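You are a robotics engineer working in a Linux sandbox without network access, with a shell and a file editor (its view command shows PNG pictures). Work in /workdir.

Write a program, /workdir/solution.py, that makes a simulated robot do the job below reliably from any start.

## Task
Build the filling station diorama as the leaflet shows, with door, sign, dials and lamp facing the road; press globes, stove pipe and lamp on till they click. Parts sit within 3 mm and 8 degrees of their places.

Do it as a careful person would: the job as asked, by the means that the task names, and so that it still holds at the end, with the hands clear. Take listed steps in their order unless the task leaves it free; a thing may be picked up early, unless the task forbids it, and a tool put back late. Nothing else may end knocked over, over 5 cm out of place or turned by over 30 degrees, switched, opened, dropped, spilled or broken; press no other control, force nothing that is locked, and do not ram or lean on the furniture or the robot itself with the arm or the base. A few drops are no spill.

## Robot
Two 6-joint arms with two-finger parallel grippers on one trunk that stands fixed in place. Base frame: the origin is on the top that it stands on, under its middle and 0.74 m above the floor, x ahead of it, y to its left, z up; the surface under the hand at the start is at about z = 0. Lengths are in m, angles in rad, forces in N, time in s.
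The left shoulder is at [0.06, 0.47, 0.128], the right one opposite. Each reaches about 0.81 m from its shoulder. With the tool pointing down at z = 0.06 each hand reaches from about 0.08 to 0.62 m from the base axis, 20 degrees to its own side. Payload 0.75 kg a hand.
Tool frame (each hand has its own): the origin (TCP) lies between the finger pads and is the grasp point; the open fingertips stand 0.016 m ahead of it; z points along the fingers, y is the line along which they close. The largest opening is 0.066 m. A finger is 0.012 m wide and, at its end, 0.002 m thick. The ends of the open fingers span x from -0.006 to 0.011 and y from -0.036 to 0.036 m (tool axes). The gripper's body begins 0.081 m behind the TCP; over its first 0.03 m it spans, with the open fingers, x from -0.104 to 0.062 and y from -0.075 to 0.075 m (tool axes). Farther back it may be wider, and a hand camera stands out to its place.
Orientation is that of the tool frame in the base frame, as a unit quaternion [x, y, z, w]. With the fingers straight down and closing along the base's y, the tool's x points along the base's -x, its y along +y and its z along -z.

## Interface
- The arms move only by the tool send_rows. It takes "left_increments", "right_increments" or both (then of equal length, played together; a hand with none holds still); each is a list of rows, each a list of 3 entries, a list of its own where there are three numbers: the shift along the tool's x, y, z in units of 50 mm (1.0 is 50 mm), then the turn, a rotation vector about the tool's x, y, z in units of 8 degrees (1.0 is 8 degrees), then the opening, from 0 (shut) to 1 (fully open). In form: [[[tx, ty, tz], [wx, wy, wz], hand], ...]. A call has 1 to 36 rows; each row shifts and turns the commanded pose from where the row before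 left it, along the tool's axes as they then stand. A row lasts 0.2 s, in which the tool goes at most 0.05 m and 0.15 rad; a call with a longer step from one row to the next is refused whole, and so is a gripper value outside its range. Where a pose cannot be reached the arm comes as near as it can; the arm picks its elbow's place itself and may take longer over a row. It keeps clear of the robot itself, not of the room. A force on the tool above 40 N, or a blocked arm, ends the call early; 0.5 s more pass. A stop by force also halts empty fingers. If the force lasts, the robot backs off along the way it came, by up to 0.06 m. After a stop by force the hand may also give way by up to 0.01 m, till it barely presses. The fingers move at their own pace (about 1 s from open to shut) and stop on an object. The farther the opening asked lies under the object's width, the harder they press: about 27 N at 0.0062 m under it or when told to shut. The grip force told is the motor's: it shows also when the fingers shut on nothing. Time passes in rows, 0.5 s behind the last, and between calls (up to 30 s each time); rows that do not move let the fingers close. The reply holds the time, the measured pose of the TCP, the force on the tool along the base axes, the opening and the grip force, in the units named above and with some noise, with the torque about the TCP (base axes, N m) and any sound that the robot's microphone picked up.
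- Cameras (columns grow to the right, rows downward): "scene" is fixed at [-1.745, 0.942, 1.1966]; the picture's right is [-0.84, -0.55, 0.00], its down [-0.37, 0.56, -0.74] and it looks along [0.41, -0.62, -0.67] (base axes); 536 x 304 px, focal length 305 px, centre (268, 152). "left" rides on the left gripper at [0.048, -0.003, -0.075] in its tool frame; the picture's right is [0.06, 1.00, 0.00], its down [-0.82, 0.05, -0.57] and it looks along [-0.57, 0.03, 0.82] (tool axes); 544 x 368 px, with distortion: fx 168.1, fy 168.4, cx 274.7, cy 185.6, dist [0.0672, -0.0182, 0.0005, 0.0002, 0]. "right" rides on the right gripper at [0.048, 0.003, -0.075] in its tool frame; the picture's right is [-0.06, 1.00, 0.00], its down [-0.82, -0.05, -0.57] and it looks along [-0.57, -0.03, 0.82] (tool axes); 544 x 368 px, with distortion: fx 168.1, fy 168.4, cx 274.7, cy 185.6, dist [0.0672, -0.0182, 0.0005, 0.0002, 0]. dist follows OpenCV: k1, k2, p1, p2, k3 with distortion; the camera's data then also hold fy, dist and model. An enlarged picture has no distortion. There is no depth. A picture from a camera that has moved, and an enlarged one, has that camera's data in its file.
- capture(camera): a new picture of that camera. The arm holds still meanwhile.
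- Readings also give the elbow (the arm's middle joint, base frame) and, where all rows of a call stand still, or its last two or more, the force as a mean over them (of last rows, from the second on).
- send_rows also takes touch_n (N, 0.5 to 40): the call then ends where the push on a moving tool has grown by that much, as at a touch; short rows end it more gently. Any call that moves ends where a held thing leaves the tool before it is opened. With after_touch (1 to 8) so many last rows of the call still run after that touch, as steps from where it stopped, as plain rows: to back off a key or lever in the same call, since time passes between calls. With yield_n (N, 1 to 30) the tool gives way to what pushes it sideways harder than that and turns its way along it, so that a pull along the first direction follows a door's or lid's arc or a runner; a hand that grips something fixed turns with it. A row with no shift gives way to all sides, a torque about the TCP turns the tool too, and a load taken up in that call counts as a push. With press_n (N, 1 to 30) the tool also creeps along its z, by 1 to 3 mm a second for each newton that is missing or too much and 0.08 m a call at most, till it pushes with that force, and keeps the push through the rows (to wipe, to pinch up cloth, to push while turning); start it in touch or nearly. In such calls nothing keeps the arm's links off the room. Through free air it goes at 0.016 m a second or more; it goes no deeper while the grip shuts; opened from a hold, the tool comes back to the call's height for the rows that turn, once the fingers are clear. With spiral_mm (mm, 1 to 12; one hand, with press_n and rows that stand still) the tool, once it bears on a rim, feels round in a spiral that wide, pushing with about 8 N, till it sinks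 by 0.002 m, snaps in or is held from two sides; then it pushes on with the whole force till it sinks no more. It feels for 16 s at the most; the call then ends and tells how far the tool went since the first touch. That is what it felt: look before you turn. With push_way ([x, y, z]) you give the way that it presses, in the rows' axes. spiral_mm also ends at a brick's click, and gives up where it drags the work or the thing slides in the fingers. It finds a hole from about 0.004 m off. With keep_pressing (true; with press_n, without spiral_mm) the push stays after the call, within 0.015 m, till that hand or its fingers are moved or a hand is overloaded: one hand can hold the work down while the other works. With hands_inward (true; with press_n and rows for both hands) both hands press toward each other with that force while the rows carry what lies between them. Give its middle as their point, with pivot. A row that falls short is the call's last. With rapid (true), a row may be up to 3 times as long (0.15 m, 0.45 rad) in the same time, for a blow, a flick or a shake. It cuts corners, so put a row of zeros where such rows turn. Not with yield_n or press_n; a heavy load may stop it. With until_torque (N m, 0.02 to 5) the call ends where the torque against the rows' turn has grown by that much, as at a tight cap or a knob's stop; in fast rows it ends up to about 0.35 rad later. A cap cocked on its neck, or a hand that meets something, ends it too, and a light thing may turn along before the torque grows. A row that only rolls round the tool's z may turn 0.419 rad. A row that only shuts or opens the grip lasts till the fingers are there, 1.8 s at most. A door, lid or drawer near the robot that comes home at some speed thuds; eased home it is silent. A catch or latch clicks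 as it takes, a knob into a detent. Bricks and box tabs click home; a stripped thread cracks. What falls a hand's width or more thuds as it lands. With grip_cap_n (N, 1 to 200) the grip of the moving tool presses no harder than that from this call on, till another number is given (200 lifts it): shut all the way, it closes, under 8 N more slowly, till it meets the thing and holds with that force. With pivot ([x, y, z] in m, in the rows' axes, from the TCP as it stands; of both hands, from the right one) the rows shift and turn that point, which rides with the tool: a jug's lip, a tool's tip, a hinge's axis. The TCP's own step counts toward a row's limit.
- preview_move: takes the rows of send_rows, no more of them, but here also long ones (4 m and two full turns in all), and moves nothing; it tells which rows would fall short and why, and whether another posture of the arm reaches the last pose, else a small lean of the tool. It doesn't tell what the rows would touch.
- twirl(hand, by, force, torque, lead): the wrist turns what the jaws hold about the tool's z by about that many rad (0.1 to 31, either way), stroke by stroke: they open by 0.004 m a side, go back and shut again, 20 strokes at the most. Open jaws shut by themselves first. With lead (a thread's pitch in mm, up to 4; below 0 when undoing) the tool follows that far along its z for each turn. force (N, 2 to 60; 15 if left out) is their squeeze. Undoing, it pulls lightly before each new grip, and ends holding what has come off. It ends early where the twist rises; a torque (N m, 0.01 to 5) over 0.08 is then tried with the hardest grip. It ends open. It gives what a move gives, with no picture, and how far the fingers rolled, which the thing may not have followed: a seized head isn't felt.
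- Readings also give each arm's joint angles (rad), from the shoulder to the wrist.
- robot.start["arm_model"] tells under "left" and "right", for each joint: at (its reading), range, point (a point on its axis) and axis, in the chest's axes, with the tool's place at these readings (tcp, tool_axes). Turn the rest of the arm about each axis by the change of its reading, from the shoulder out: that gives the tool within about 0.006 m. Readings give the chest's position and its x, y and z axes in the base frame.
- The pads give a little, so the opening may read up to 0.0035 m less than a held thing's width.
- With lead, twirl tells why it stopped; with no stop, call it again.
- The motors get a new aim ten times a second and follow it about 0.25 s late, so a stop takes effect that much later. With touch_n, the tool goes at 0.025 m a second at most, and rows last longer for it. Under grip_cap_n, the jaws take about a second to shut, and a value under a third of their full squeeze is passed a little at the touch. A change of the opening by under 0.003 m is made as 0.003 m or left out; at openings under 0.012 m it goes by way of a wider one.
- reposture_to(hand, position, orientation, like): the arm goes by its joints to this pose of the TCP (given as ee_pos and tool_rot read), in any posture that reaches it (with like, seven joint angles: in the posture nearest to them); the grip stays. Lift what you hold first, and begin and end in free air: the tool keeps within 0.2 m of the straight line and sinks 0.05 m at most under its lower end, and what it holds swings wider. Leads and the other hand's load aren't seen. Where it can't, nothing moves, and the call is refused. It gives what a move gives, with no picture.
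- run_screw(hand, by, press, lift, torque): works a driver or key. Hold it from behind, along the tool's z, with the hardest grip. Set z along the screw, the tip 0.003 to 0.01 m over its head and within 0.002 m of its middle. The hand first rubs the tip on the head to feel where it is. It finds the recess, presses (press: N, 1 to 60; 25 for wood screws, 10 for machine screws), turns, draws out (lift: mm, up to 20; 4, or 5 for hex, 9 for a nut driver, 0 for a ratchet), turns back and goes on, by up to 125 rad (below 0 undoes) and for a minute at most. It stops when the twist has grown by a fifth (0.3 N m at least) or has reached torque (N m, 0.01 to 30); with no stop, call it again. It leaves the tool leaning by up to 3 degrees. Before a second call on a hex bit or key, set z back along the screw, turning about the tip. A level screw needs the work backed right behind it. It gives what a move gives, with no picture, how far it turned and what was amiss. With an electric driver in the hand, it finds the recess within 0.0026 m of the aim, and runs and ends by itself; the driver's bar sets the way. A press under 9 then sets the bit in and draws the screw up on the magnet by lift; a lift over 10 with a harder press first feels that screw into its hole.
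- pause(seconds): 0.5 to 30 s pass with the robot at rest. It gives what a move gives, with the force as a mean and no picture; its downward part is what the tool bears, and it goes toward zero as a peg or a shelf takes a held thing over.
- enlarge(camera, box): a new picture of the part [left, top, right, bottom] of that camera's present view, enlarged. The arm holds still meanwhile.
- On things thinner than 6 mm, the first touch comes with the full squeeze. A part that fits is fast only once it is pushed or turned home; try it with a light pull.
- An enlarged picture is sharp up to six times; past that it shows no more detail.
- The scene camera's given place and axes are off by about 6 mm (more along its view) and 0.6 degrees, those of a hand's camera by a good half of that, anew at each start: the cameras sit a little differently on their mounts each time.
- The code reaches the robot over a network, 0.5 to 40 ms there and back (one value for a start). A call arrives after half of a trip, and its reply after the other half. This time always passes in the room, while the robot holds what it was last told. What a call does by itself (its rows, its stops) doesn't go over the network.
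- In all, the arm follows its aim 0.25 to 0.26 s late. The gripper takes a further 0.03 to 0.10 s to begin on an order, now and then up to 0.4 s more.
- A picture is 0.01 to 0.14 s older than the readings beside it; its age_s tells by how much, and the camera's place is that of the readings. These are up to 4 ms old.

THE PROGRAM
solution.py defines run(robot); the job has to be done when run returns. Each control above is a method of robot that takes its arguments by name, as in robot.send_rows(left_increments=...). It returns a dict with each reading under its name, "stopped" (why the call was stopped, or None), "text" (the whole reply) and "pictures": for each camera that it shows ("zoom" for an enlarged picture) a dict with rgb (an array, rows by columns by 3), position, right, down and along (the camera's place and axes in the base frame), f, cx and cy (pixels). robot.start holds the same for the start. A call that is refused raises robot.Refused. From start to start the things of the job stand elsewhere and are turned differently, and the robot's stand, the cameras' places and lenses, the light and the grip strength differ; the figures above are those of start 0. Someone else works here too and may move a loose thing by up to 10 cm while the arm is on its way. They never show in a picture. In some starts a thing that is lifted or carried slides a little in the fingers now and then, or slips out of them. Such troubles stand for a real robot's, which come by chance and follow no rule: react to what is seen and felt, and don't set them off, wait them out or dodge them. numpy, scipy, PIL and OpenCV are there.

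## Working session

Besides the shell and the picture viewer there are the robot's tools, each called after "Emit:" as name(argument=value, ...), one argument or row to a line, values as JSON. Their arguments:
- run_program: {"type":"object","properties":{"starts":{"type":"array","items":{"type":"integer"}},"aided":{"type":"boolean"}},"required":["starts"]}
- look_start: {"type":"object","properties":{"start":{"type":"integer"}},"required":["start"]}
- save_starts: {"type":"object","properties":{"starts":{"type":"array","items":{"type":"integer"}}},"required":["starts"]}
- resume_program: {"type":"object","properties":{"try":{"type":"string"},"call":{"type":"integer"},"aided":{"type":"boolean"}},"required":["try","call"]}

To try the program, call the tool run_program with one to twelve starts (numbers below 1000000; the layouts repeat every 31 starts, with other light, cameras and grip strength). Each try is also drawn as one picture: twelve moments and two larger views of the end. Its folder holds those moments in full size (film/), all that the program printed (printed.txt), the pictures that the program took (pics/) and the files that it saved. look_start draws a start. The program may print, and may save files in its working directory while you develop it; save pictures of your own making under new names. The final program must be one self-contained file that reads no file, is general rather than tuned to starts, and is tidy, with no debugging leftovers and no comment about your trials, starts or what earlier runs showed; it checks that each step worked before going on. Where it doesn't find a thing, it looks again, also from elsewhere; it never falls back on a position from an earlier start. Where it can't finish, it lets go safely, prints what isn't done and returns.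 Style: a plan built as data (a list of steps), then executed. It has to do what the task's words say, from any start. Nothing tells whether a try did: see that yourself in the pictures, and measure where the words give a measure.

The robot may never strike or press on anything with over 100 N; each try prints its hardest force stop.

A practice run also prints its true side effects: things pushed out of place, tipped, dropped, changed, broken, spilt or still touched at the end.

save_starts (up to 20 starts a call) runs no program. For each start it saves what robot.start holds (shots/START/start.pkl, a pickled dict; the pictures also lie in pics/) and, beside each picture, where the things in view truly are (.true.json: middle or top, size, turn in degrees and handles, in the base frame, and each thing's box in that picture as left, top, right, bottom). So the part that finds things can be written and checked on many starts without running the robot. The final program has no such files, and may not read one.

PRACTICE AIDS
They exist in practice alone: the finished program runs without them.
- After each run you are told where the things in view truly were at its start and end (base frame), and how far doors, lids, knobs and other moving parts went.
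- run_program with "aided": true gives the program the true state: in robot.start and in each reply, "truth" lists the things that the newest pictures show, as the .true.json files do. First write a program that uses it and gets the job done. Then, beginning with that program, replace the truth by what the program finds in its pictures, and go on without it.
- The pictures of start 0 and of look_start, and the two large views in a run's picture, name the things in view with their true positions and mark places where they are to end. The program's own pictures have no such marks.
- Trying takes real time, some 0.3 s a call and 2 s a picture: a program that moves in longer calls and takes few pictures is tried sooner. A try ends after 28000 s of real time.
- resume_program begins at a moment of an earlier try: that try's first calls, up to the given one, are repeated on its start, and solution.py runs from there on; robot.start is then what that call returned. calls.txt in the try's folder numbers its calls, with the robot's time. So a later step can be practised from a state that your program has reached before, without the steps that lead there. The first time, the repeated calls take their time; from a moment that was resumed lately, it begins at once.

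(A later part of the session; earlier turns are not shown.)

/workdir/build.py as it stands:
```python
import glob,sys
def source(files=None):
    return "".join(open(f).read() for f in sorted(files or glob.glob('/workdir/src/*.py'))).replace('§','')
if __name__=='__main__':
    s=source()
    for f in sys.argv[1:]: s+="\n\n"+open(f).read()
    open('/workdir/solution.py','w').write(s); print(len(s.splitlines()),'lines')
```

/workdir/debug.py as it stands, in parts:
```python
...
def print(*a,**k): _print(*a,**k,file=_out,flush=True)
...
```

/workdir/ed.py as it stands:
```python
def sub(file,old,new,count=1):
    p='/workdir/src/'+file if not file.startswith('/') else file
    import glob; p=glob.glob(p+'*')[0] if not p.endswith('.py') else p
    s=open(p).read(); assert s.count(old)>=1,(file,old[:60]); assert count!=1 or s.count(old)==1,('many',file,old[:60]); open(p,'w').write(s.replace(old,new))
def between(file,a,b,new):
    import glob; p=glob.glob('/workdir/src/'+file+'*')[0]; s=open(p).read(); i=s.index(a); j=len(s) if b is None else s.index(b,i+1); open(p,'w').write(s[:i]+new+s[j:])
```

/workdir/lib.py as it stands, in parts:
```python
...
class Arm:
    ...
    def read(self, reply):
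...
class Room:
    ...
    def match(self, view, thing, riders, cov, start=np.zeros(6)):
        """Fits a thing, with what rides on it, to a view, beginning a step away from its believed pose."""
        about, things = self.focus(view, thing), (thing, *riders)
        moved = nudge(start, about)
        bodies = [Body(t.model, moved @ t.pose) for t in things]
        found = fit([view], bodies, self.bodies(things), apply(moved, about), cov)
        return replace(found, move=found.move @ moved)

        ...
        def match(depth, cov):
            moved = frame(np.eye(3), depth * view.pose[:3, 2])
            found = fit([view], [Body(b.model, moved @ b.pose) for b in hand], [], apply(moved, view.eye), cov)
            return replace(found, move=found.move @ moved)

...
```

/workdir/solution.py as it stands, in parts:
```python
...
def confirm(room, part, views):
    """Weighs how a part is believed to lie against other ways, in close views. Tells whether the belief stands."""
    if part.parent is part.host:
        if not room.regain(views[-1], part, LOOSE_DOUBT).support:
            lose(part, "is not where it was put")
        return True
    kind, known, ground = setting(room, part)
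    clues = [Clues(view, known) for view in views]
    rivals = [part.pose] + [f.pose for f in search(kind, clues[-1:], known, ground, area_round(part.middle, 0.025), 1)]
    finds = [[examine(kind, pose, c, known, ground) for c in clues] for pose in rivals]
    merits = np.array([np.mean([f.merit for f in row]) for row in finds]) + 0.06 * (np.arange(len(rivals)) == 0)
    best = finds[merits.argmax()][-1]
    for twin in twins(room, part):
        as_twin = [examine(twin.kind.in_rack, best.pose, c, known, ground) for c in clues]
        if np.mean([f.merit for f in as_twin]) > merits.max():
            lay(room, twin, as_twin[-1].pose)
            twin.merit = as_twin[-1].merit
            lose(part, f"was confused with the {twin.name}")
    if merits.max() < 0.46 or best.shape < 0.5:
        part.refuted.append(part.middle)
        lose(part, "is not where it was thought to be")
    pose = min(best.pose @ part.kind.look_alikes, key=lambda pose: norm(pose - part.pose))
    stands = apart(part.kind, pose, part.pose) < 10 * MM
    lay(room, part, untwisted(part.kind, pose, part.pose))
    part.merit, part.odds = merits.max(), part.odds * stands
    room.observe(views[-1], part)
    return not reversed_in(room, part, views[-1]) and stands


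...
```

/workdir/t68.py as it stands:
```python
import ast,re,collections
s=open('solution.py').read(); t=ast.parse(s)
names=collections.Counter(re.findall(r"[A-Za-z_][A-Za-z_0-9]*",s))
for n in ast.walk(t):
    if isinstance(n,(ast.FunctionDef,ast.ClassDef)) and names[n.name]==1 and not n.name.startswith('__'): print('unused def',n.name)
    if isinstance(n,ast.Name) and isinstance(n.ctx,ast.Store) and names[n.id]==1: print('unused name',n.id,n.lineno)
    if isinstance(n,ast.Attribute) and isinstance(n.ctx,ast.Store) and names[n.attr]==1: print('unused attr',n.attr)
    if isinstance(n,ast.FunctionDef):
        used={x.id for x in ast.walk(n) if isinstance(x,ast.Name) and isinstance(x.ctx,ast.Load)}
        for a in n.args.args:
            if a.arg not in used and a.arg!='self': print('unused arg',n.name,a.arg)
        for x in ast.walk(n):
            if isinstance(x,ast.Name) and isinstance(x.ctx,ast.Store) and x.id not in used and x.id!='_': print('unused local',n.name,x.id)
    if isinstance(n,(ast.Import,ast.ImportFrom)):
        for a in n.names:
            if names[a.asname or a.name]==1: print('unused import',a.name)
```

View /workdir/v/a.png

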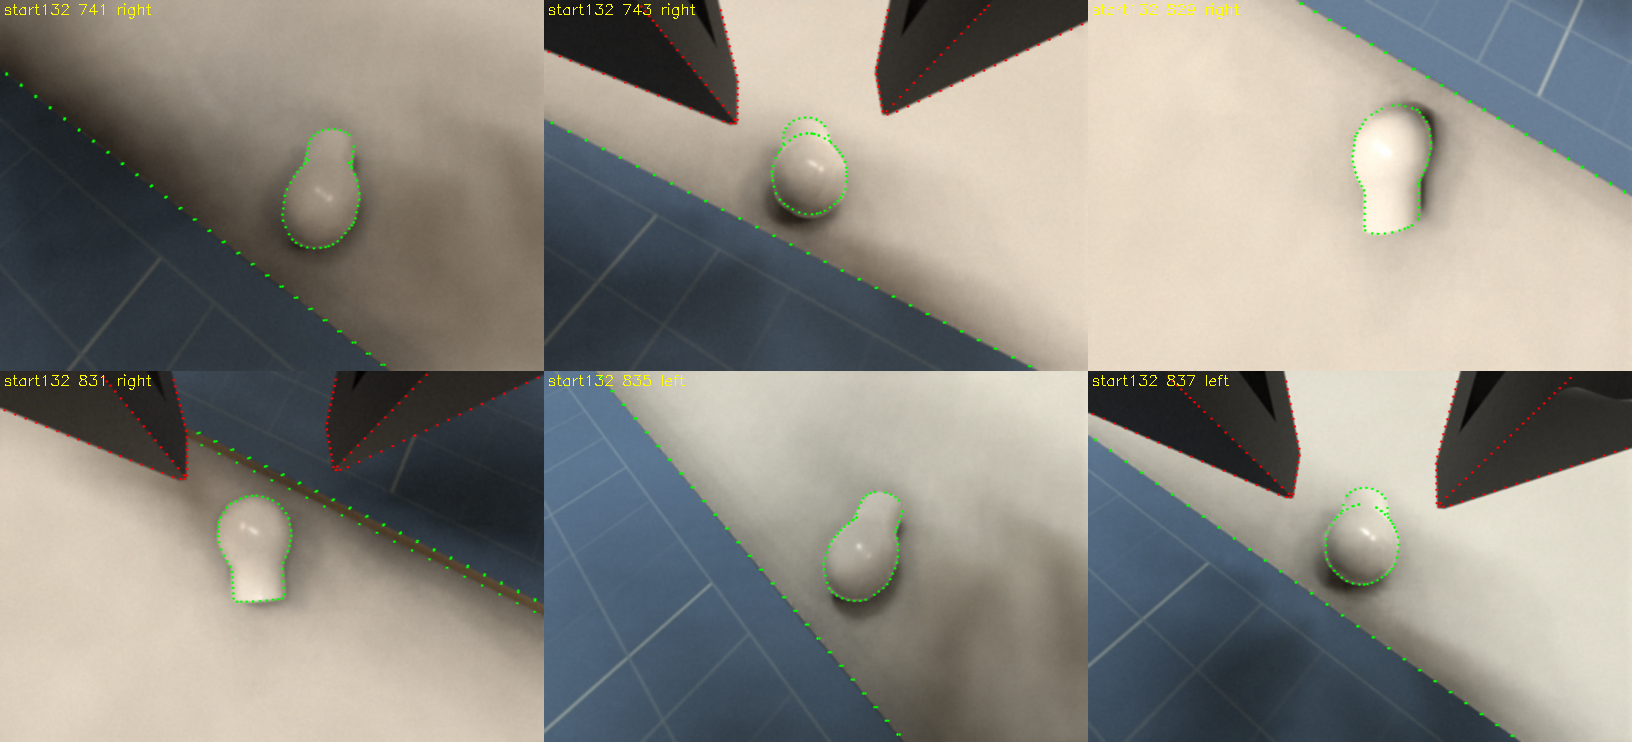

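```bash
cd /workdir && cat > t81.py <<'E'
import glob,re,numpy as np
ok=[];bad=[]
for d in sorted(glob.glob('runs/0[23][0-9]_start*')):
    if d<'runs/024': continue
    try: L=open(d+'/dbg.txt').read().split('\n')
    except OSError: continue
    for i,l in enumerate(L):
        m=re.match(r'  confirm (\d+) t\d+ (.*?) ((?:-?\d\.\d\d/-?\d\.\d\d/-?\d\.\d\d ?)+) moved',l)
        if not m: continue
        F=np.array([[float(x) for x in t.split('/')] for t in m[3].split()])
        lost='not where it was thought' in L[i+1]
        (bad if lost else ok).append((d[5:],int(m[1]),m[2],F))
print(len(ok),len(bad))
low=sorted(ok,key=lambda r:r[3][-1,2])[:14]
for r in low: print('ok ',r[:3],' '.join('%.2f/%.2f/%.2f'%tuple(f) for f in r[3]))
for r in sorted(bad,key=lambda r:-r[3][:,2].min())[:14]: print('bad',r[:3],' '.join('%.2f/%.2f/%.2f'%tuple(f) for f in r[3]))
E
python t81.py
```

```text
2851 14
ok  ('032_start58', 413, 'roof') 0.45/0.80/0.64 0.09/0.53/0.22
ok  ('027_start58', 652, 'lamp') 0.58/0.51/0.75 0.55/0.37/0.76 0.28/0.31/0.41 0.21/0.13/0.36
ok  ('032_start57', 278, 'roof') 0.65/0.39/0.93 0.49/0.35/0.90 0.26/0.25/0.51 0.21/0.16/0.37
ok  ('033_start103', 660, "yellow pump's globe") 0.48/0.43/0.85 0.20/0.32/0.37
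ok  ('037_start36', 607, "red pump's globe") 0.49/0.26/0.78 0.35/-0.00/0.64 0.47/0.28/0.77 0.24/0.08/0.37
ok  ('032_start54', 958, 'lamp') 0.66/0.25/0.87 0.53/0.21/0.84 0.08/-0.61/0.25 0.17/0.35/0.38
ok  ('033_start101', 679, "yellow pump's globe") 0.60/0.02/0.78 0.44/0.03/0.61 0.41/0.03/0.55 0.32/0.03/0.38
ok  ('034_start117', 40, 'counter') 0.48/0.32/0.88 0.19/0.16/0.38
ok  ('027_start51', 455, 'sign') 0.48/0.36/0.79 0.48/0.36/0.79 0.22/0.15/0.39
ok  ('034_start111', 626, "yellow pump's globe") 0.45/0.03/0.62 0.52/0.03/0.70 0.35/0.04/0.40 0.33/0.04/0.40
ok  ('033_start103', 370, 'sign') 0.49/0.33/0.79 0.49/0.33/0.79 0.23/0.14/0.41
ok  ('034_start119', 250, 'roof') 0.69/0.29/0.92 0.53/0.40/0.91 0.19/-0.04/0.36 0.20/0.19/0.41
ok  ('035_start124', 351, 'sign') 0.53/0.33/0.81 0.53/0.33/0.81 0.17/-0.01/0.41
ok  ('032_start58', 792, 'red pump') 0.38/0.41/0.75 0.32/0.18/0.87 0.14/-0.04/0.34 0.19/0.13/0.42
bad ('032_start60', 142, 'counter') 0.22/0.28/0.70 0.23/0.31/0.68
bad ('036_start132', 743, "yellow pump's globe") 0.69/0.03/0.85 0.42/0.03/0.50 0.68/0.03/0.85 0.44/0.03/0.57
bad ('033_start101', 481, 'red pump') 0.14/0.16/0.40 0.36/0.16/0.87
bad ('032_start57', 1007, "yellow pump's globe") 0.33/0.01/0.36 0.39/-0.02/0.43
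bad ('035_start117', 232, 'roof') 0.67/0.84/0.88 0.13/-0.12/0.25 0.23/0.42/0.43 0.28/0.38/0.46
bad ('037_start141', 647, "red pump's globe") 0.48/0.44/0.86 0.04/-0.35/0.30 0.02/-0.74/0.22 0.41/0.40/0.72
bad ('037_start137', 619, "red pump's globe") 0.67/0.65/0.91 0.02/-0.88/0.21 0.03/-0.88/0.22 0.25/0.46/0.40
bad ('034_start115', 259, 'stove pipe') 0.69/0.72/0.87 0.01/-1.05/0.12 0.02/-0.78/0.18 0.26/0.23/0.43
bad ('036_start126', 527, 'pump island') 0.01/-1.35/0.11 0.32/0.23/0.48
bad ('027_start58', 531, 'pump island') 0.53/0.95/0.65 0.03/-0.71/0.26 0.03/-0.47/0.10 0.62/0.72/0.80
bad ('032_start50', 841, "yellow pump's globe") 0.01/-0.84/0.09 0.02/0.00/0.18
bad ('027_start51', 493, 'oil drum') 0.62/0.52/0.73 0.01/-0.70/0.07 0.02/-0.74/0.13 0.67/0.60/0.76
bad ('032_start58', 888, 'lamp') 0.61/0.47/0.78 0.02/-0.68/0.15 0.01/-0.71/0.04 0.05/-0.69/0.23
bad ('037_start142', 627, "yellow pump's globe") 0.48/0.03/0.71 0.06/0.00/0.08 0.04/0.00/0.04 0.41/0.04/0.51
```

```bash
cd /workdir && python - <<'E'
from ed import *
sub('70','best.shape < 0.5:','best.shape < 0.42:')
E
python build.py && python t68.py; awk 'length>120' solution.py; grep -nE "open\(|pickle|import os|§|TODO|debug|start [0-9]" solution.py; python -c "import solution; print('imports')"; tail -22 solution.py; cp solution.py final_b.py
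```

```text
2676 lines
unused def run
imports
    Step("yellow pump", "yellow pump", "pump island", (23, 0, 10.8), 9),
    Step("lamp", "lamp", "base", (118.0, 21.75, 16.1), 9, clicks=True),
    Step("red pump's globe", "globe", "red pump", (0, 0, 53.8), 7, clicks=True),
    Step("yellow pump's globe", "globe", "yellow pump", (0, 0, 53.8), 7, clicks=True),
]


def run(robot):
    room = Room(robot)
    for step in PLAN:
        room.parts.append(Part(room, step))
    try:
        take_stock(room, set_out(room))
        for part in room.parts:
            install(room, part)
            if not part.placed:
                break
    except Exception as trouble:
        print(f"Giving up: {trouble!r}.")
    stand_clear(room)
    missing = [part.name for part in room.parts if not part.placed]
    print(f"Not done: {', '.join(missing)}." if missing else "The filling station is built.")
```

Emit:
run_program(
  starts=[144,145,146,147,148,149,150,151,152,153],
)

```text
start 144: the program ran to its end; ended at 1015 s after 669 calls; force stops 0; side effects: none; picture: runs/038_start144/film.png
truly, at the start (base frame, m): shop counter middle [0.366, 0.267, 0.024], turned -85.0 degrees; brick back wall middle [0.477, 0.261, 0.047], turned -90.0 degrees; brick side wall middle [0.405, 0.286, 0.047], turned -90.0 degrees; brick side wall middle [0.333, 0.286, 0.047], turned -90.0 degrees; shop front middle [0.345, 0.166, 0.047], turned 0.0 degrees; flat roof middle [0.457, -0.309, 0.02], turned -88.0 degrees; garage sign middle [0.477, 0.151, 0.024], turned -90.0 degrees; pump island middle [0.36, -0.304, 0.019], turned 86.0 degrees; red petrol pump middle [0.256, -0.242, 0.04], turned 130.0 degrees; yellow petrol pump middle [0.259, -0.155, 0.04], turned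 -177.0 degrees; oil drum middle [0.228, -0.368, 0.025], turned 139.0 degrees; picket fence middle [0.247, 0.146, 0.029], turned -90.0 degrees; stove pipe middle [0.334, -0.39, 0.017], turned 37.0 degrees; pump globe middle [0.197, 0.071, 0.009], turned 137.0 degrees; street lamp middle [0.425, -0.458, 0.014], turned 8.0 degrees; diorama base middle [0.375, -0.059, 0.059], turned -90.0 degrees
truly, at the end (base frame, m): brick side wall middle [0.416, -0.044, 0.063], turned -180.0 degrees; shop front middle [0.385, 0.006, 0.063], turned -90.0 degrees; flat roof middle [0.416, 0.007, 0.112], turned -90.0 degrees; garage sign middle [0.384, 0.007, 0.125], turned -90.0 degrees; pump island middle [0.329, -0.114, 0.035], turned -90.0 degrees; red petrol pump middle [0.329, -0.091, 0.067], turned -91.0 degrees; yellow petrol pump middle [0.329, -0.137, 0.067], turned -90.0 degrees; oil drum middle [0.421, -0.091, 0.041], turned -13.0 degrees; picket fence middle [0.451, -0.139, 0.045], turned -90.0 degrees; stove pipe middle [0.436, -0.033, 0.129], turned 179.0 degrees; pump globe middle [0.329, -0.137, 0.104], turned 1.0 degrees; pump globe middle [0.329, -0.091, 0.104], turned -101.0 degrees; street lamp middle [0.387, -0.177, 0.078], turned -90.0 degrees; diorama base middle [0.375, -0.059, 0.059], turned -90.0 degrees; blue project board middle [0.365, -0.059, 0.01], turned -90.0 degrees
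The filling station is built.

start 145: the program ran to its end; ended at 1136 s after 698 calls; force stops 0; side effects: none; picture: runs/038_start145/film.png
truly, at the start (base frame, m): shop counter middle [0.203, 0.363, 0.024], turned 133.0 degrees; brick back wall middle [0.427, 0.311, 0.047], turned -90.0 degrees; brick side wall middle [0.355, 0.336, 0.047], turned -90.0 degrees; brick side wall middle [0.283, 0.336, 0.047], turned -90.0 degrees; shop front middle [0.295, 0.216, 0.047], turned 0.0 degrees; flat roof middle [0.407, -0.259, 0.02], turned -88.0 degrees; garage sign middle [0.427, 0.201, 0.024], turned -90.0 degrees; pump island middle [0.31, -0.254, 0.019], turned 86.0 degrees; red petrol pump middle [0.111, -0.075, 0.009], turned 66.0 degrees; oil drum middle [0.376, -0.368, 0.025], turned 3.0 degrees; picket fence middle [0.197, 0.196, 0.029], turned -90.0 degrees; pump globe middle [0.199, -0.223, 0.018], turned 153.0 degrees; street lamp middle [0.429, -0.368, 0.017], turned 140.0 degrees; diorama base middle [0.325, -0.009, 0.059], turned -90.0 degrees; blue project board middle [0.315, -0.009, 0.01], turned -90.0 degrees; diorama leaflet middle [0.589, -0.05, 0.133], turned -92.0 degrees
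truly, at the end (base frame, m): brick side wall middle [0.366, 0.006, 0.063], turned 180.0 degrees; brick side wall middle [0.366, 0.106, 0.063], turned 0.0 degrees; shop front middle [0.335, 0.056, 0.063], turned -90.0 degrees; flat roof middle [0.366, 0.056, 0.112], turned -90.0 degrees; garage sign middle [0.335, 0.056, 0.125], turned -90.0 degrees; pump island middle [0.279, -0.064, 0.035], turned -90.0 degrees; red petrol pump middle [0.279, -0.041, 0.067], turned -90.0 degrees; yellow petrol pump middle [0.279, -0.086, 0.067], turned -90.0 degrees; oil drum middle [0.371, -0.041, 0.041], turned -158.0 degrees; picket fence middle [0.401, -0.089, 0.045], turned -90.0 degrees; stove pipe middle [0.386, 0.016, 0.129], turned -142.0 degrees; pump globe middle [0.279, -0.041, 0.104], turned 134.0 degrees; pump globe middle [0.279, -0.086, 0.104], turned -123.0 degrees; street lamp middle [0.336, -0.127, 0.078], turned -88.0 degrees
The filling station is built.

start 146: the program ran to its end; ended at 1002 s after 678 calls; force stops 0; side effects: none; picture: runs/038_start146/film.png
truly, at the start (base frame, m): shop counter middle [0.225, 0.331, 0.024], turned -151.0 degrees; brick back wall middle [0.427, 0.311, 0.047], turned -90.0 degrees; brick side wall middle [0.355, 0.336, 0.047], turned -90.0 degrees; brick side wall middle [0.283, 0.336, 0.047], turned -90.0 degrees; shop front middle [0.295, 0.216, 0.047], turned 0.0 degrees; flat roof middle [0.407, -0.259, 0.02], turned -88.0 degrees; garage sign middle [0.427, 0.201, 0.024], turned -90.0 degrees; pump island middle [0.31, -0.254, 0.019], turned 86.0 degrees; red petrol pump middle [0.129, -0.23, 0.009], turned 79.0 degrees; yellow petrol pump middle [0.253, -0.237, 0.04], turned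 -89.0 degrees; oil drum middle [0.177, -0.348, 0.025], turned 66.0 degrees; picket fence middle [0.197, 0.196, 0.029], turned -90.0 degrees; stove pipe middle [0.444, -0.371, 0.017], turned 86.0 degrees; pump globe middle [0.169, 0.126, 0.018], turned -35.0 degrees; pump globe middle [0.212, -0.187, 0.018], turned 68.0 degrees; street lamp middle [0.263, -0.319, 0.017], turned 178.0 degrees
truly, at the end (base frame, m): brick side wall middle [0.366, 0.007, 0.063], turned -180.0 degrees; brick side wall middle [0.366, 0.106, 0.063], turned 0.0 degrees; shop front middle [0.335, 0.057, 0.063], turned -90.0 degrees; flat roof middle [0.366, 0.056, 0.112], turned -90.0 degrees; garage sign middle [0.334, 0.056, 0.125], turned -90.0 degrees; pump island middle [0.279, -0.064, 0.035], turned 90.0 degrees; red petrol pump middle [0.279, -0.041, 0.067], turned -90.0 degrees; yellow petrol pump middle [0.279, -0.087, 0.067], turned -90.0 degrees; oil drum middle [0.371, -0.04, 0.041], turned -56.0 degrees; picket fence middle [0.401, -0.088, 0.045], turned -90.0 degrees; stove pipe middle [0.386, 0.017, 0.129], turned 97.0 degrees; pump globe middle [0.279, -0.087, 0.104], turned 101.0 degrees; pump globe middle [0.279, -0.041, 0.104], turned -123.0 degrees; street lamp middle [0.337, -0.127, 0.078], turned -88.0 degrees
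Setback: the right arm did not get there: stopped in row 6 (right hand): the held thing left the tool; the commanded pose is now the measured one.
The filling station is built.

start 147: the program ran to its end; ended at 1260 s after 814 calls; force stops 0; side effects: none; picture: runs/038_start147/film.png
truly, at the start (base frame, m): shop counter middle [0.216, 0.279, 0.024], turned -116.0 degrees; brick back wall middle [0.477, 0.211, 0.047], turned -90.0 degrees; brick side wall middle [0.405, 0.236, 0.047], turned -90.0 degrees; brick side wall middle [0.333, 0.236, 0.047], turned -90.0 degrees; shop front middle [0.345, 0.116, 0.047], turned 0.0 degrees; flat roof middle [0.457, -0.359, 0.02], turned -88.0 degrees; garage sign middle [0.477, 0.101, 0.024], turned -90.0 degrees; pump island middle [0.342, -0.32, 0.019], turned 132.0 degrees; red petrol pump middle [0.267, -0.324, 0.04], turned -8.0 degrees; yellow petrol pump middle [0.171, -0.162, 0.011], turned -34.0 degrees; oil drum middle [0.251, -0.497, 0.025], turned 162.0 degrees; picket fence middle [0.247, 0.096, 0.029], turned -90.0 degrees; stove pipe middle [0.289, -0.47, 0.017], turned -173.0 degrees; pump globe middle [0.197, -0.302, 0.013], turned 83.0 degrees; pump globe middle [0.225, -0.352, 0.018], turned 162.0 degrees; street lamp middle [0.367, -0.414, 0.017], turned -28.0 degrees
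truly, at the end (base frame, m): brick side wall middle [0.417, 0.006, 0.063], turned 180.0 degrees; brick side wall middle [0.416, -0.094, 0.063], turned 180.0 degrees; shop front middle [0.386, -0.044, 0.063], turned -90.0 degrees; flat roof middle [0.416, -0.043, 0.112], turned -90.0 degrees; garage sign middle [0.385, -0.043, 0.125], turned -90.0 degrees; pump island middle [0.33, -0.163, 0.035], turned 90.0 degrees; red petrol pump middle [0.33, -0.14, 0.067], turned -90.0 degrees; yellow petrol pump middle [0.33, -0.186, 0.067], turned -90.0 degrees; oil drum middle [0.422, -0.141, 0.041], turned 48.0 degrees; picket fence middle [0.451, -0.189, 0.045], turned -90.0 degrees; stove pipe middle [0.436, -0.083, 0.129], turned -176.0 degrees; pump globe middle [0.33, -0.186, 0.104], turned -147.0 degrees; pump globe middle [0.33, -0.14, 0.104], turned -121.0 degrees; street lamp middle [0.387, -0.227, 0.078], turned -90.0 degrees; diorama base middle [0.375, -0.109, 0.059], turned -90.0 degrees; blue project board middle [0.365, -0.109, 0.01], turned -90.0 degrees
The filling station is built.

start 148: the program ran to its end; ended at 1250 s after 835 calls; force stops 0; side effects: none; picture: runs/038_start148/film.png
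truly, at the start (base frame, m): brick back wall middle [0.427, 0.311, 0.047], turned -90.0 degrees; brick side wall middle [0.355, 0.336, 0.047], turned -90.0 degrees; brick side wall middle [0.283, 0.336, 0.047], turned -90.0 degrees; shop front middle [0.295, 0.216, 0.047], turned 0.0 degrees; flat roof middle [0.407, -0.259, 0.02], turned -88.0 degrees; garage sign middle [0.427, 0.201, 0.024], turned -90.0 degrees; pump island middle [0.31, -0.254, 0.019], turned 86.0 degrees; yellow petrol pump middle [0.191, -0.086, 0.04], turned 44.0 degrees; picket fence middle [0.197, 0.196, 0.029], turned -90.0 degrees; pump globe middle [0.193, 0.129, 0.018], turned 9.0 degrees; street lamp middle [0.316, -0.377, 0.013], turned -21.0 degrees; diorama base middle [0.325, -0.009, 0.059], turned -90.0 degrees; blue project board middle [0.315, -0.009, 0.01], turned -90.0 degrees; diorama leaflet middle [0.591, -0.025, 0.133], turned -87.0 degrees
truly, at the end (base frame, m): brick side wall middle [0.366, 0.006, 0.063], turned 179.0 degrees; brick side wall middle [0.366, 0.105, 0.063], turned 0.0 degrees; shop front middle [0.335, 0.056, 0.063], turned -90.0 degrees; flat roof middle [0.366, 0.056, 0.112], turned -90.0 degrees; garage sign middle [0.335, 0.055, 0.125], turned -89.0 degrees; pump island middle [0.279, -0.064, 0.035], turned -90.0 degrees; red petrol pump middle [0.279, -0.041, 0.067], turned -90.0 degrees; yellow petrol pump middle [0.279, -0.087, 0.067], turned -90.0 degrees; oil drum middle [0.371, -0.041, 0.041], turned -149.0 degrees; picket fence middle [0.4, -0.09, 0.045], turned -90.0 degrees; stove pipe middle [0.386, 0.016, 0.129], turned -144.0 degrees; pump globe middle [0.279, -0.041, 0.104], turned 75.0 degrees; pump globe middle [0.135, -0.172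, 0.009], turned 143.0 degrees; street lamp middle [0.336, -0.127, 0.078], turned -89.0 degrees
Setback: the yellow pump's globe is not where it was thought to be.
Setback: the yellow pump's globe is not where it was thought to be.
The yellow pump's globe is nowhere to be seen.
Not done: yellow pump's globe.

start 149: the program ran to its end; ended at 1119 s after 721 calls; force stops 0; side effects: none; picture: runs/038_start149/film.png
truly, at the start (base frame, m): shop counter middle [0.203, 0.239, 0.024], turned -27.0 degrees; brick back wall middle [0.427, 0.261, 0.047], turned -90.0 degrees; brick side wall middle [0.355, 0.286, 0.047], turned -90.0 degrees; brick side wall middle [0.283, 0.286, 0.047], turned -90.0 degrees; shop front middle [0.295, 0.166, 0.047], turned 0.0 degrees; flat roof middle [0.407, -0.309, 0.02], turned -88.0 degrees; garage sign middle [0.427, 0.151, 0.024], turned -90.0 degrees; pump island middle [0.304, -0.292, 0.019], turned -50.0 degrees; picket fence middle [0.197, 0.146, 0.029], turned -90.0 degrees; street lamp middle [0.264, -0.439, 0.017], turned 99.0 degrees; diorama base middle [0.325, -0.059, 0.059], turned -90.0 degrees; blue project board middle [0.315, -0.059, 0.01], turned -90.0 degrees; diorama leaflet middle [0.598, -0.075, 0.133], turned -89.0 degrees
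truly, at the end (base frame, m): shop counter middle [0.369, 0.006, 0.04], turned 90.0 degrees; brick side wall middle [0.366, 0.056, 0.063], turned -180.0 degrees; brick side wall middle [0.366, -0.044, 0.063], turned 179.0 degrees; shop front middle [0.335, 0.006, 0.063], turned -90.0 degrees; flat roof middle [0.366, 0.006, 0.112], turned -90.0 degrees; garage sign middle [0.334, 0.007, 0.125], turned -90.0 degrees; pump island middle [0.279, -0.114, 0.035], turned -90.0 degrees; red petrol pump middle [0.279, -0.09, 0.067], turned -90.0 degrees; yellow petrol pump middle [0.28, -0.136, 0.067], turned -90.0 degrees; oil drum middle [0.371, -0.091, 0.041], turned -153.0 degrees; picket fence middle [0.401, -0.139, 0.045], turned -90.0 degrees; stove pipe middle [0.386, -0.034, 0.129], turned 78.0 degrees; pump globe middle [0.279, -0.09, 0.104], turned 61.0 degrees; pump globe middle [0.28, -0.136, 0.104], turned 89.0 degrees; street lamp middle [0.337, -0.177, 0.078], turned -90.0 degrees; diorama base middle [0.325, -0.059, 0.059], turned -90.0 degrees
Setback: the pump island is not where it was thought to be.
The filling station is built.

start 150: the program ran to its end; ended at 1135 s after 734 calls; force stops 0; side effects: none; picture: runs/038_start150/film.png
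truly, at the start (base frame, m): shop counter middle [0.232, 0.395, 0.021], turned -72.0 degrees; brick back wall middle [0.427, 0.311, 0.047], turned -90.0 degrees; brick side wall middle [0.355, 0.336, 0.047], turned -90.0 degrees; brick side wall middle [0.283, 0.336, 0.047], turned -90.0 degrees; shop front middle [0.295, 0.216, 0.047], turned 0.0 degrees; flat roof middle [0.158, -0.274, 0.019], turned -178.0 degrees; garage sign middle [0.427, 0.201, 0.024], turned -90.0 degrees; pump island middle [0.395, -0.271, 0.019], turned -49.0 degrees; red petrol pump middle [0.262, -0.258, 0.04], turned 163.0 degrees; yellow petrol pump middle [0.208, -0.164, 0.04], turned -60.0 degrees; oil drum middle [0.447, -0.449, 0.012], turned -4.0 degrees; picket fence middle [0.197, 0.196, 0.029], turned -90.0 degrees; stove pipe middle [0.324, -0.426, 0.008], turned 101.0 degrees; pump globe middle [0.203, -0.119, 0.018], turned 44.0 degrees; pump globe middle [0.183, -0.061, 0.018], turned -107.0 degrees; street lamp middle [0.376, -0.36, 0.017], turned -126.0 degrees
truly, at the end (base frame, m): brick side wall middle [0.366, 0.006, 0.063], turned 179.0 degrees; brick side wall middle [0.366, 0.106, 0.063], turned -1.0 degrees; shop front middle [0.335, 0.056, 0.063], turned -90.0 degrees; flat roof middle [0.367, 0.057, 0.112], turned -90.0 degrees; garage sign middle [0.336, 0.056, 0.125], turned -90.0 degrees; pump island middle [0.279, -0.063, 0.035], turned -90.0 degrees; red petrol pump middle [0.279, -0.041, 0.067], turned -90.0 degrees; yellow petrol pump middle [0.28, -0.086, 0.067], turned -90.0 degrees; oil drum middle [0.371, -0.04, 0.041], turned -111.0 degrees; picket fence middle [0.401, -0.088, 0.045], turned -90.0 degrees; stove pipe middle [0.387, 0.017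, 0.129], turned -54.0 degrees; pump globe middle [0.28, -0.086, 0.104], turned 120.0 degrees; pump globe middle [0.279, -0.041, 0.104], turned 120.0 degrees; street lamp middle [0.337, -0.127, 0.078], turned -90.0 degrees
The filling station is built.

start 151: the program ran to its end; ended at 1138 s after 762 calls; force stops 0; side effects: none; picture: runs/038_start151/film.png
truly, at the start (base frame, m): shop counter middle [0.253, 0.293, 0.024], turned -15.0 degrees; brick back wall middle [0.477, 0.311, 0.047], turned -90.0 degrees; brick side wall middle [0.405, 0.336, 0.047], turned -90.0 degrees; brick side wall middle [0.333, 0.336, 0.047], turned -90.0 degrees; shop front middle [0.345, 0.216, 0.047], turned 0.0 degrees; flat roof middle [0.457, -0.259, 0.02], turned -88.0 degrees; garage sign middle [0.477, 0.201, 0.024], turned -90.0 degrees; pump island middle [0.36, -0.254, 0.019], turned 86.0 degrees; red petrol pump middle [0.254, -0.201, 0.04], turned -118.0 degrees; yellow petrol pump middle [0.265, -0.253, 0.04], turned -176.0 degrees; oil drum middle [0.308, -0.368, 0.025], turned -92.0 degrees; picket fence middle [0.247, 0.196, 0.029], turned -90.0 degrees; pump globe middle [0.353, 0.177, 0.018], turned -56.0 degrees; pump globe middle [0.254, -0.133, 0.018], turned 100.0 degrees; street lamp middle [0.224, -0.386, 0.014], turned -82.0 degrees; diorama base middle [0.375, -0.009, 0.059], turned -90.0 degrees
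truly, at the end (base frame, m): shop counter middle [0.419, 0.056, 0.04], turned 90.0 degrees; brick side wall middle [0.416, 0.106, 0.063], turned 180.0 degrees; brick side wall middle [0.416, 0.006, 0.063], turned 180.0 degrees; shop front middle [0.385, 0.056, 0.063], turned -90.0 degrees; flat roof middle [0.416, 0.056, 0.112], turned -90.0 degrees; garage sign middle [0.385, 0.055, 0.125], turned -90.0 degrees; pump island middle [0.329, -0.064, 0.035], turned 90.0 degrees; red petrol pump middle [0.33, -0.04, 0.067], turned -90.0 degrees; yellow petrol pump middle [0.33, -0.086, 0.067], turned -90.0 degrees; oil drum middle [0.421, -0.041, 0.041], turned -155.0 degrees; picket fence middle [0.451, -0.089, 0.045], turned -90.0 degrees; stove pipe middle [0.436, 0.016, 0.129], turned 104.0 degrees; pump globe middle [0.33, -0.04, 0.104], turned 92.0 degrees; pump globe middle [0.33, -0.086, 0.104], turned 80.0 degrees; street lamp middle [0.387, -0.127, 0.078], turned -91.0 degrees
The filling station is built.

start 152: the program ran to its end; ended at 1065 s after 649 calls; force stops 0; side effects: none; picture: runs/038_start152/film.png
truly, at the start (base frame, m): shop counter middle [0.253, 0.321, 0.024], turned -84.0 degrees; brick back wall middle [0.477, 0.311, 0.047], turned -90.0 degrees; brick side wall middle [0.405, 0.336, 0.047], turned -90.0 degrees; brick side wall middle [0.333, 0.336, 0.047], turned -90.0 degrees; shop front middle [0.345, 0.216, 0.047], turned 0.0 degrees; flat roof middle [0.457, -0.259, 0.02], turned -88.0 degrees; garage sign middle [0.477, 0.201, 0.024], turned -90.0 degrees; pump island middle [0.323, -0.2, 0.019], turned 29.0 degrees; red petrol pump middle [0.235, -0.267, 0.04], turned 11.0 degrees; yellow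 petrol pump middle [0.299, -0.281, 0.04], turned 16.0 degrees; oil drum middle [0.48, -0.367, 0.025], turned -147.0 degrees; picket fence middle [0.247, 0.196, 0.029], turned -90.0 degrees; stove pipe middle [0.317, -0.35, 0.017], turned 175.0 degrees; pump globe middle [0.233, 0.074, 0.018], turned -141.0 degrees; pump globe middle [0.34, 0.259, 0.018], turned 123.0 degrees; street lamp middle [0.202, -0.395, 0.009], turned -139.0 degrees
truly, at the end (base frame, m): brick side wall middle [0.416, 0.106, 0.063], turned 180.0 degrees; brick side wall middle [0.416, 0.005, 0.063], turned 180.0 degrees; shop front middle [0.385, 0.055, 0.063], turned -90.0 degrees; flat roof middle [0.416, 0.056, 0.112], turned -90.0 degrees; garage sign middle [0.385, 0.056, 0.125], turned -90.0 degrees; pump island middle [0.329, -0.064, 0.035], turned 90.0 degrees; red petrol pump middle [0.329, -0.041, 0.067], turned -90.0 degrees; yellow petrol pump middle [0.329, -0.087, 0.067], turned -90.0 degrees; oil drum middle [0.421, -0.042, 0.041], turned 40.0 degrees; picket fence middle [0.451, -0.089, 0.045], turned -90.0 degrees; stove pipe middle [0.436, 0.016, 0.129], turned 178.0 degrees; pump globe middle [0.329, -0.087, 0.104], turned 88.0 degrees; pump globe middle [0.329, -0.041, 0.104], turned 91.0 degrees; street lamp middle [0.386, -0.127, 0.078], turned -90.0 degrees
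Setback: the lamp does not show before the fingers.
Setback: the right arm cannot reach there.
The filling station is built.

start 153: the program ran to its end; ended at 1231 s after 773 calls; force stops 0; side effects: none; picture: runs/038_start153/film.png
truly, at the start (base frame, m): shop counter middle [0.438, 0.314, 0.024], turned -73.0 degrees; brick back wall middle [0.477, 0.311, 0.047], turned -90.0 degrees; brick side wall middle [0.405, 0.336, 0.047], turned -90.0 degrees; brick side wall middle [0.333, 0.336, 0.047], turned -90.0 degrees; shop front middle [0.345, 0.216, 0.047], turned 0.0 degrees; flat roof middle [0.457, -0.259, 0.02], turned -88.0 degrees; garage sign middle [0.477, 0.201, 0.024], turned -90.0 degrees; pump island middle [0.36, -0.254, 0.019], turned 86.0 degrees; red petrol pump middle [0.288, -0.275, 0.04], turned 168.0 degrees; yellow petrol pump middle [0.158, -0.231, 0.009], turned -82.0 degrees; oil drum middle [0.269, -0.396, 0.025], turned -102.0 degrees; picket fence middle [0.247, 0.196, 0.029], turned -90.0 degrees; stove pipe middle [0.469, -0.48, 0.008], turned 109.0 degrees; pump globe middle [0.251, -0.023, 0.018], turned -3.0 degrees; pump globe middle [0.239, -0.142, 0.018], turned -42.0 degrees; street lamp middle [0.485, -0.35, 0.017], turned 111.0 degrees
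truly, at the end (base frame, m): brick side wall middle [0.416, 0.006, 0.063], turned 180.0 degrees; brick side wall middle [0.416, 0.106, 0.063], turned 180.0 degrees; shop front middle [0.385, 0.056, 0.063], turned -90.0 degrees; flat roof middle [0.417, 0.056, 0.112], turned -90.0 degrees; garage sign middle [0.386, 0.055, 0.125], turned -90.0 degrees; pump island middle [0.329, -0.064, 0.035], turned -90.0 degrees; red petrol pump middle [0.33, -0.041, 0.067], turned -91.0 degrees; yellow petrol pump middle [0.33, -0.087, 0.067], turned -90.0 degrees; oil drum middle [0.422, -0.041, 0.041], turned 111.0 degrees; picket fence middle [0.451, -0.089, 0.045], turned -90.0 degrees; stove pipe middle [0.437, 0.016, 0.129], turned -101.0 degrees; pump globe middle [0.33, -0.087, 0.104], turned 76.0 degrees; pump globe middle [0.33, -0.041, 0.104], turned 120.0 degrees; street lamp middle [0.387, -0.127, 0.078], turned -89.0 degrees
The filling station is built.
```

```bash
cd /workdir && cat runs/038_start148/printed.txt; ls runs/038_start148 runs/038_start148/pics | head -30; ls runs/038_start148/pics | wc -l; grep -vn send_rows runs/038_start148/calls.txt | tail -130 | awk '{printf "%s %s %s; ", $1,$2,$4}' | sed -E 's/[0-9]+://g'; echo; for r in runs/*_start24 runs/*_start117 runs/*_start55; do echo $r; grep -E "(seek|confirm|Setback).*globe" $r/dbg.txt | cut -c1-150; done
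```

```text
Setback: the yellow pump's globe is not where it was thought to be.
Setback: the yellow pump's globe is not where it was thought to be.
The yellow pump's globe is nowhere to be seen.
Not done: yellow pump's globe.
runs/038_start148:
calls.txt
film
film.png
pics
printed.txt
solution.py

runs/038_start148/pics:
000_left.json
000_left.png
000_right.json
000_right.png
000_scene.json
000_scene.png
004_left.json
004_left.png
005_zoom.json
005_zoom.png
006_zoom.json
006_zoom.png
008_left.json
008_left.png
009_zoom.json
009_zoom.png
010_zoom.json
010_zoom.png
013_left.json
013_left.png
014_zoom.json
684
573 854.7 enlarge; 575 856.5 enlarge; 577 858.3 enlarge; 584 864.7 enlarge; 586 871.5 capture; 587 871.6 enlarge; 589 876.7 enlarge; 591 878.2 enlarge; 592 878.4 enlarge; 599 885.5 enlarge; 602 917.6 enlarge; 604 919.2 enlarge; 606 920.9 enlarge; 611 925.8 enlarge; 614 935.4 capture; 615 935.4 enlarge; 625 954.7 enlarge; 627 956.6 enlarge; 629 958.2 enlarge; 636 964.6 enlarge; 639 973.9 capture; 640 974.1 enlarge; 643 983.8 enlarge; 645 985.7 enlarge; 646 986.3 enlarge; 655 994.0 enlarge; 656 994.7 enlarge; 664 1003.6 enlarge; 668 1018.0 enlarge; 670 1020.0 enlarge; 672 1021.9 enlarge; 678 1027.5 enlarge; 680 1034.2 capture; 681 1034.4 enlarge; 683 1038.1 enlarge; 685 1039.7 enlarge; 686 1039.9 enlarge; 699 1052.7 enlarge; 704 1067.3 enlarge; 708 1071.8 capture; 709 1072.0 enlarge; 710 1072.1 enlarge; 712 1075.4 capture; 713 1075.6 enlarge; 714 1075.7 enlarge; 716 1109.8 enlarge; 720 1119.8 capture; 721 1119.9 enlarge; 722 1120.0 enlarge; 724 1123.7 capture; 725 1123.9 enlarge; 726 1124.0 enlarge; 729 1138.0 capture; 730 1138.2 enlarge; 731 1138.3 enlarge; 733 1139.5 capture; 734 1139.6 enlarge; 735 1139.7 enlarge; 737 1141.3 capture; 738 1141.6 enlarge; 739 1141.8 enlarge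; 741 1143.4 capture; 742 1143.7 enlarge; 743 1143.8 enlarge; 745 1149.8 capture; 747 1155.6 capture; 748 1155.7 enlarge; 749 1155.7 enlarge; 751 1157.0 capture; 752 1157.1 enlarge; 753 1157.2 enlarge; 755 1158.9 capture; 756 1159.0 enlarge; 757 1159.0 enlarge; 759 1160.8 capture; 760 1161.1 enlarge; 761 1161.2 enlarge; 763 1167.3 capture; 765 1178.2 capture; 766 1178.4 enlarge; 767 1178.6 enlarge; 769 1179.8 capture; 770 1179.9 enlarge; 771 1180.0 enlarge; 773 1181.7 capture; 774 1181.8 enlarge; 775 1182.0 enlarge; 777 1183.7 capture; 778 1183.8 enlarge; 779 1184.0 enlarge; 781 1190.0 capture; 783 1195.8 capture; 784 1195.9 enlarge; 785 1196.0 enlarge; 787 1197.3 capture; 788 1197.4 enlarge; 789 1197.5 enlarge; 791 1199.2 capture; 792 1199.3 enlarge; 793 1199.4 enlarge; 795 1201.2 capture; 796 1201.3 enlarge; 797 1201.4 enlarge; 799 1207.7 capture; 801 1221.7 capture; 802 1221.8 enlarge; 803 1222.0 enlarge; 805 1223.2 capture; 806 1223.3 enlarge; 807 1223.4 enlarge; 809 1225.0 capture; 810 1225.2 enlarge; 811 1225.4 enlarge; 813 1227.1 capture; 814 1227.3 enlarge; 815 1227.4 enlarge; 817 1233.2 capture; 819 1238.8 capture; 820 1238.9 enlarge; 821 1239.0 enlarge; 823 1240.2 capture; 824 1240.3 enlarge; 825 1240.4 enlarge; 827 1242.1 capture; 828 1242.2 enlarge; 829 1242.2 enlarge; 831 1244.0 capture; 832 1244.1 enlarge; 833 1244.2 enlarge; 835 1249.9 capture; 
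runs/021_start24
  seek 37 t39 red pump's globe 0.91 [197. 124.  18.]
  seek 37 t39 yellow pump's globe 0.66 [ 137. -175.   10.]
  confirm 566 t1008 red pump's globe 0.66/0.51/0.90 0.66/0.52/0.89 moved [-1.3 -0.3  1.8  0.6  0.5  0.9]
  confirm 568 t1010 red pump's globe 0.67/0.51/0.90 0.75/0.62/0.92 0.67/0.51/0.90 0.75/0.62/0.92 moved [ 0.4  0.4  0.1 -0.2 -0.8  0.4]
  confirm 602 t1063 yellow pump's globe 0.56/0.03/0.77 0.56/0.02/0.76 moved [-0.6 -0.9  1.7 -1.4 -0.3  1.3]
  confirm 604 t1066 yellow pump's globe 0.55/0.03/0.77 0.53/0.02/0.69 0.55/0.03/0.77 0.53/0.02/0.69 moved [-0.7  0.4 -0.7  1.4  0.5  0.1]
runs/034_start117
  seek 37 t39 red pump's globe 0.87 [197. 123.  22.]
  seek 37 t39 yellow pump's globe 0.67 [ 138. -177.   10.]
  confirm 820 t1301 red pump's globe 0.57/0.51/0.74 0.67/0.67/0.85 moved [-0.1  1.2 -0.7 77.9 11.8 -0.2]
  confirm 822 t1305 red pump's globe 0.67/0.68/0.85 0.51/0.55/0.85 0.68/0.67/0.86 0.52/0.53/0.85 moved [-0.3 -1.3  0.5 -0.6  0.6 -0.4]
  confirm 824 t1307 red pump's globe 0.70/0.66/0.87 0.53/0.54/0.86 0.67/0.55/0.83 0.68/0.67/0.86 0.53/0.53/0.86 0.67/0.55/0.83 moved [ 0.4  1.4 -0.5  
  confirm 858 t1356 yellow pump's globe 0.54/0.03/0.74 0.55/0.03/0.75 moved [-0.5 -2.1  2.  -0.9  0.7  1. ]
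  confirm 860 t1358 yellow pump's globe 0.54/0.03/0.75 0.51/0.02/0.67 0.54/0.03/0.75 0.51/0.02/0.69 moved [-0.6 -0.1 -0.9  1.  -0.7 -0.9]
runs/035_start117
  seek 37 t37 red pump's globe 0.87 [198. 122.  18.]
  seek 37 t37 yellow pump's globe 0.61 [ 138. -176.   10.]
  confirm 560 t953 red pump's globe 0.55/0.46/0.85 0.55/0.46/0.85 moved [-1.1  0.4  2.9  0.4  0.5  0.9]
  confirm 562 t955 red pump's globe 0.54/0.45/0.85 0.72/0.64/0.90 0.54/0.46/0.85 0.73/0.65/0.90 moved [ 0.4  1.2 -0.6  0.4  0.1  0.9]
  confirm 596 t1006 yellow pump's globe 0.54/0.03/0.72 0.54/0.03/0.72 moved [-0.5 -0.8  2.  -1.   0.5  1.5]
  confirm 598 t1008 yellow pump's globe 0.54/0.03/0.74 0.54/0.02/0.59 0.43/0.03/0.61 0.42/0.03/0.61 moved [-0.2  1.5 -1.7 -0.8  0.7  0.2]
runs/028_start55grep: runs/028_start55/dbg.txt: No such file or directory
```

```bash
cd /workdir && cmp solution.py final_b.py && wc -l solution.py && ls runs | tail -15 && ls runs/038_start148 runs/038_start148/pics | head -80
```

```text
2676 solution.py
037_start45
037_start92
038_start144
038_start145
038_start146
038_start147
038_start148
038_start149
038_start150
038_start151
038_start152
038_start153
999_start0
999_start1
999_start3
runs/038_start148:
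calls.txt
film
film.png
pics
printed.txt
solution.py

runs/038_start148/pics:
000_left.json
000_left.png
000_right.json
000_right.png
000_scene.json
000_scene.png
004_left.json
004_left.png
005_zoom.json
005_zoom.png
006_zoom.json
006_zoom.png
008_left.json
008_left.png
009_zoom.json
009_zoom.png
010_zoom.json
010_zoom.png
013_left.json
013_left.png
014_zoom.json
014_zoom.png
015_zoom.json
015_zoom.png
017_left.json
017_left.png
018_zoom.json
018_zoom.png
019_zoom.json
019_zoom.png
022_left.json
022_left.png
025_right.json
025_right.png
026_zoom.json
026_zoom.png
027_zoom.json
027_zoom.png
029_right.json
029_right.png
030_zoom.json
030_zoom.png
031_zoom.json
031_zoom.png
033_right.json
033_right.png
034_zoom.json
034_zoom.png
035_zoom.json
035_zoom.png
038_right.json
038_right.png
039_zoom.json
039_zoom.png
040_zoom.json
040_zoom.png
043_right.json
043_right.png
046_left.json
046_left.png
047_zoom.json
047_zoom.png
048_zoom.json
048_zoom.png
050_left.json
050_left.png
051_zoom.json
051_zoom.png
052_zoom.json
052_zoom.png
054_left.json
```

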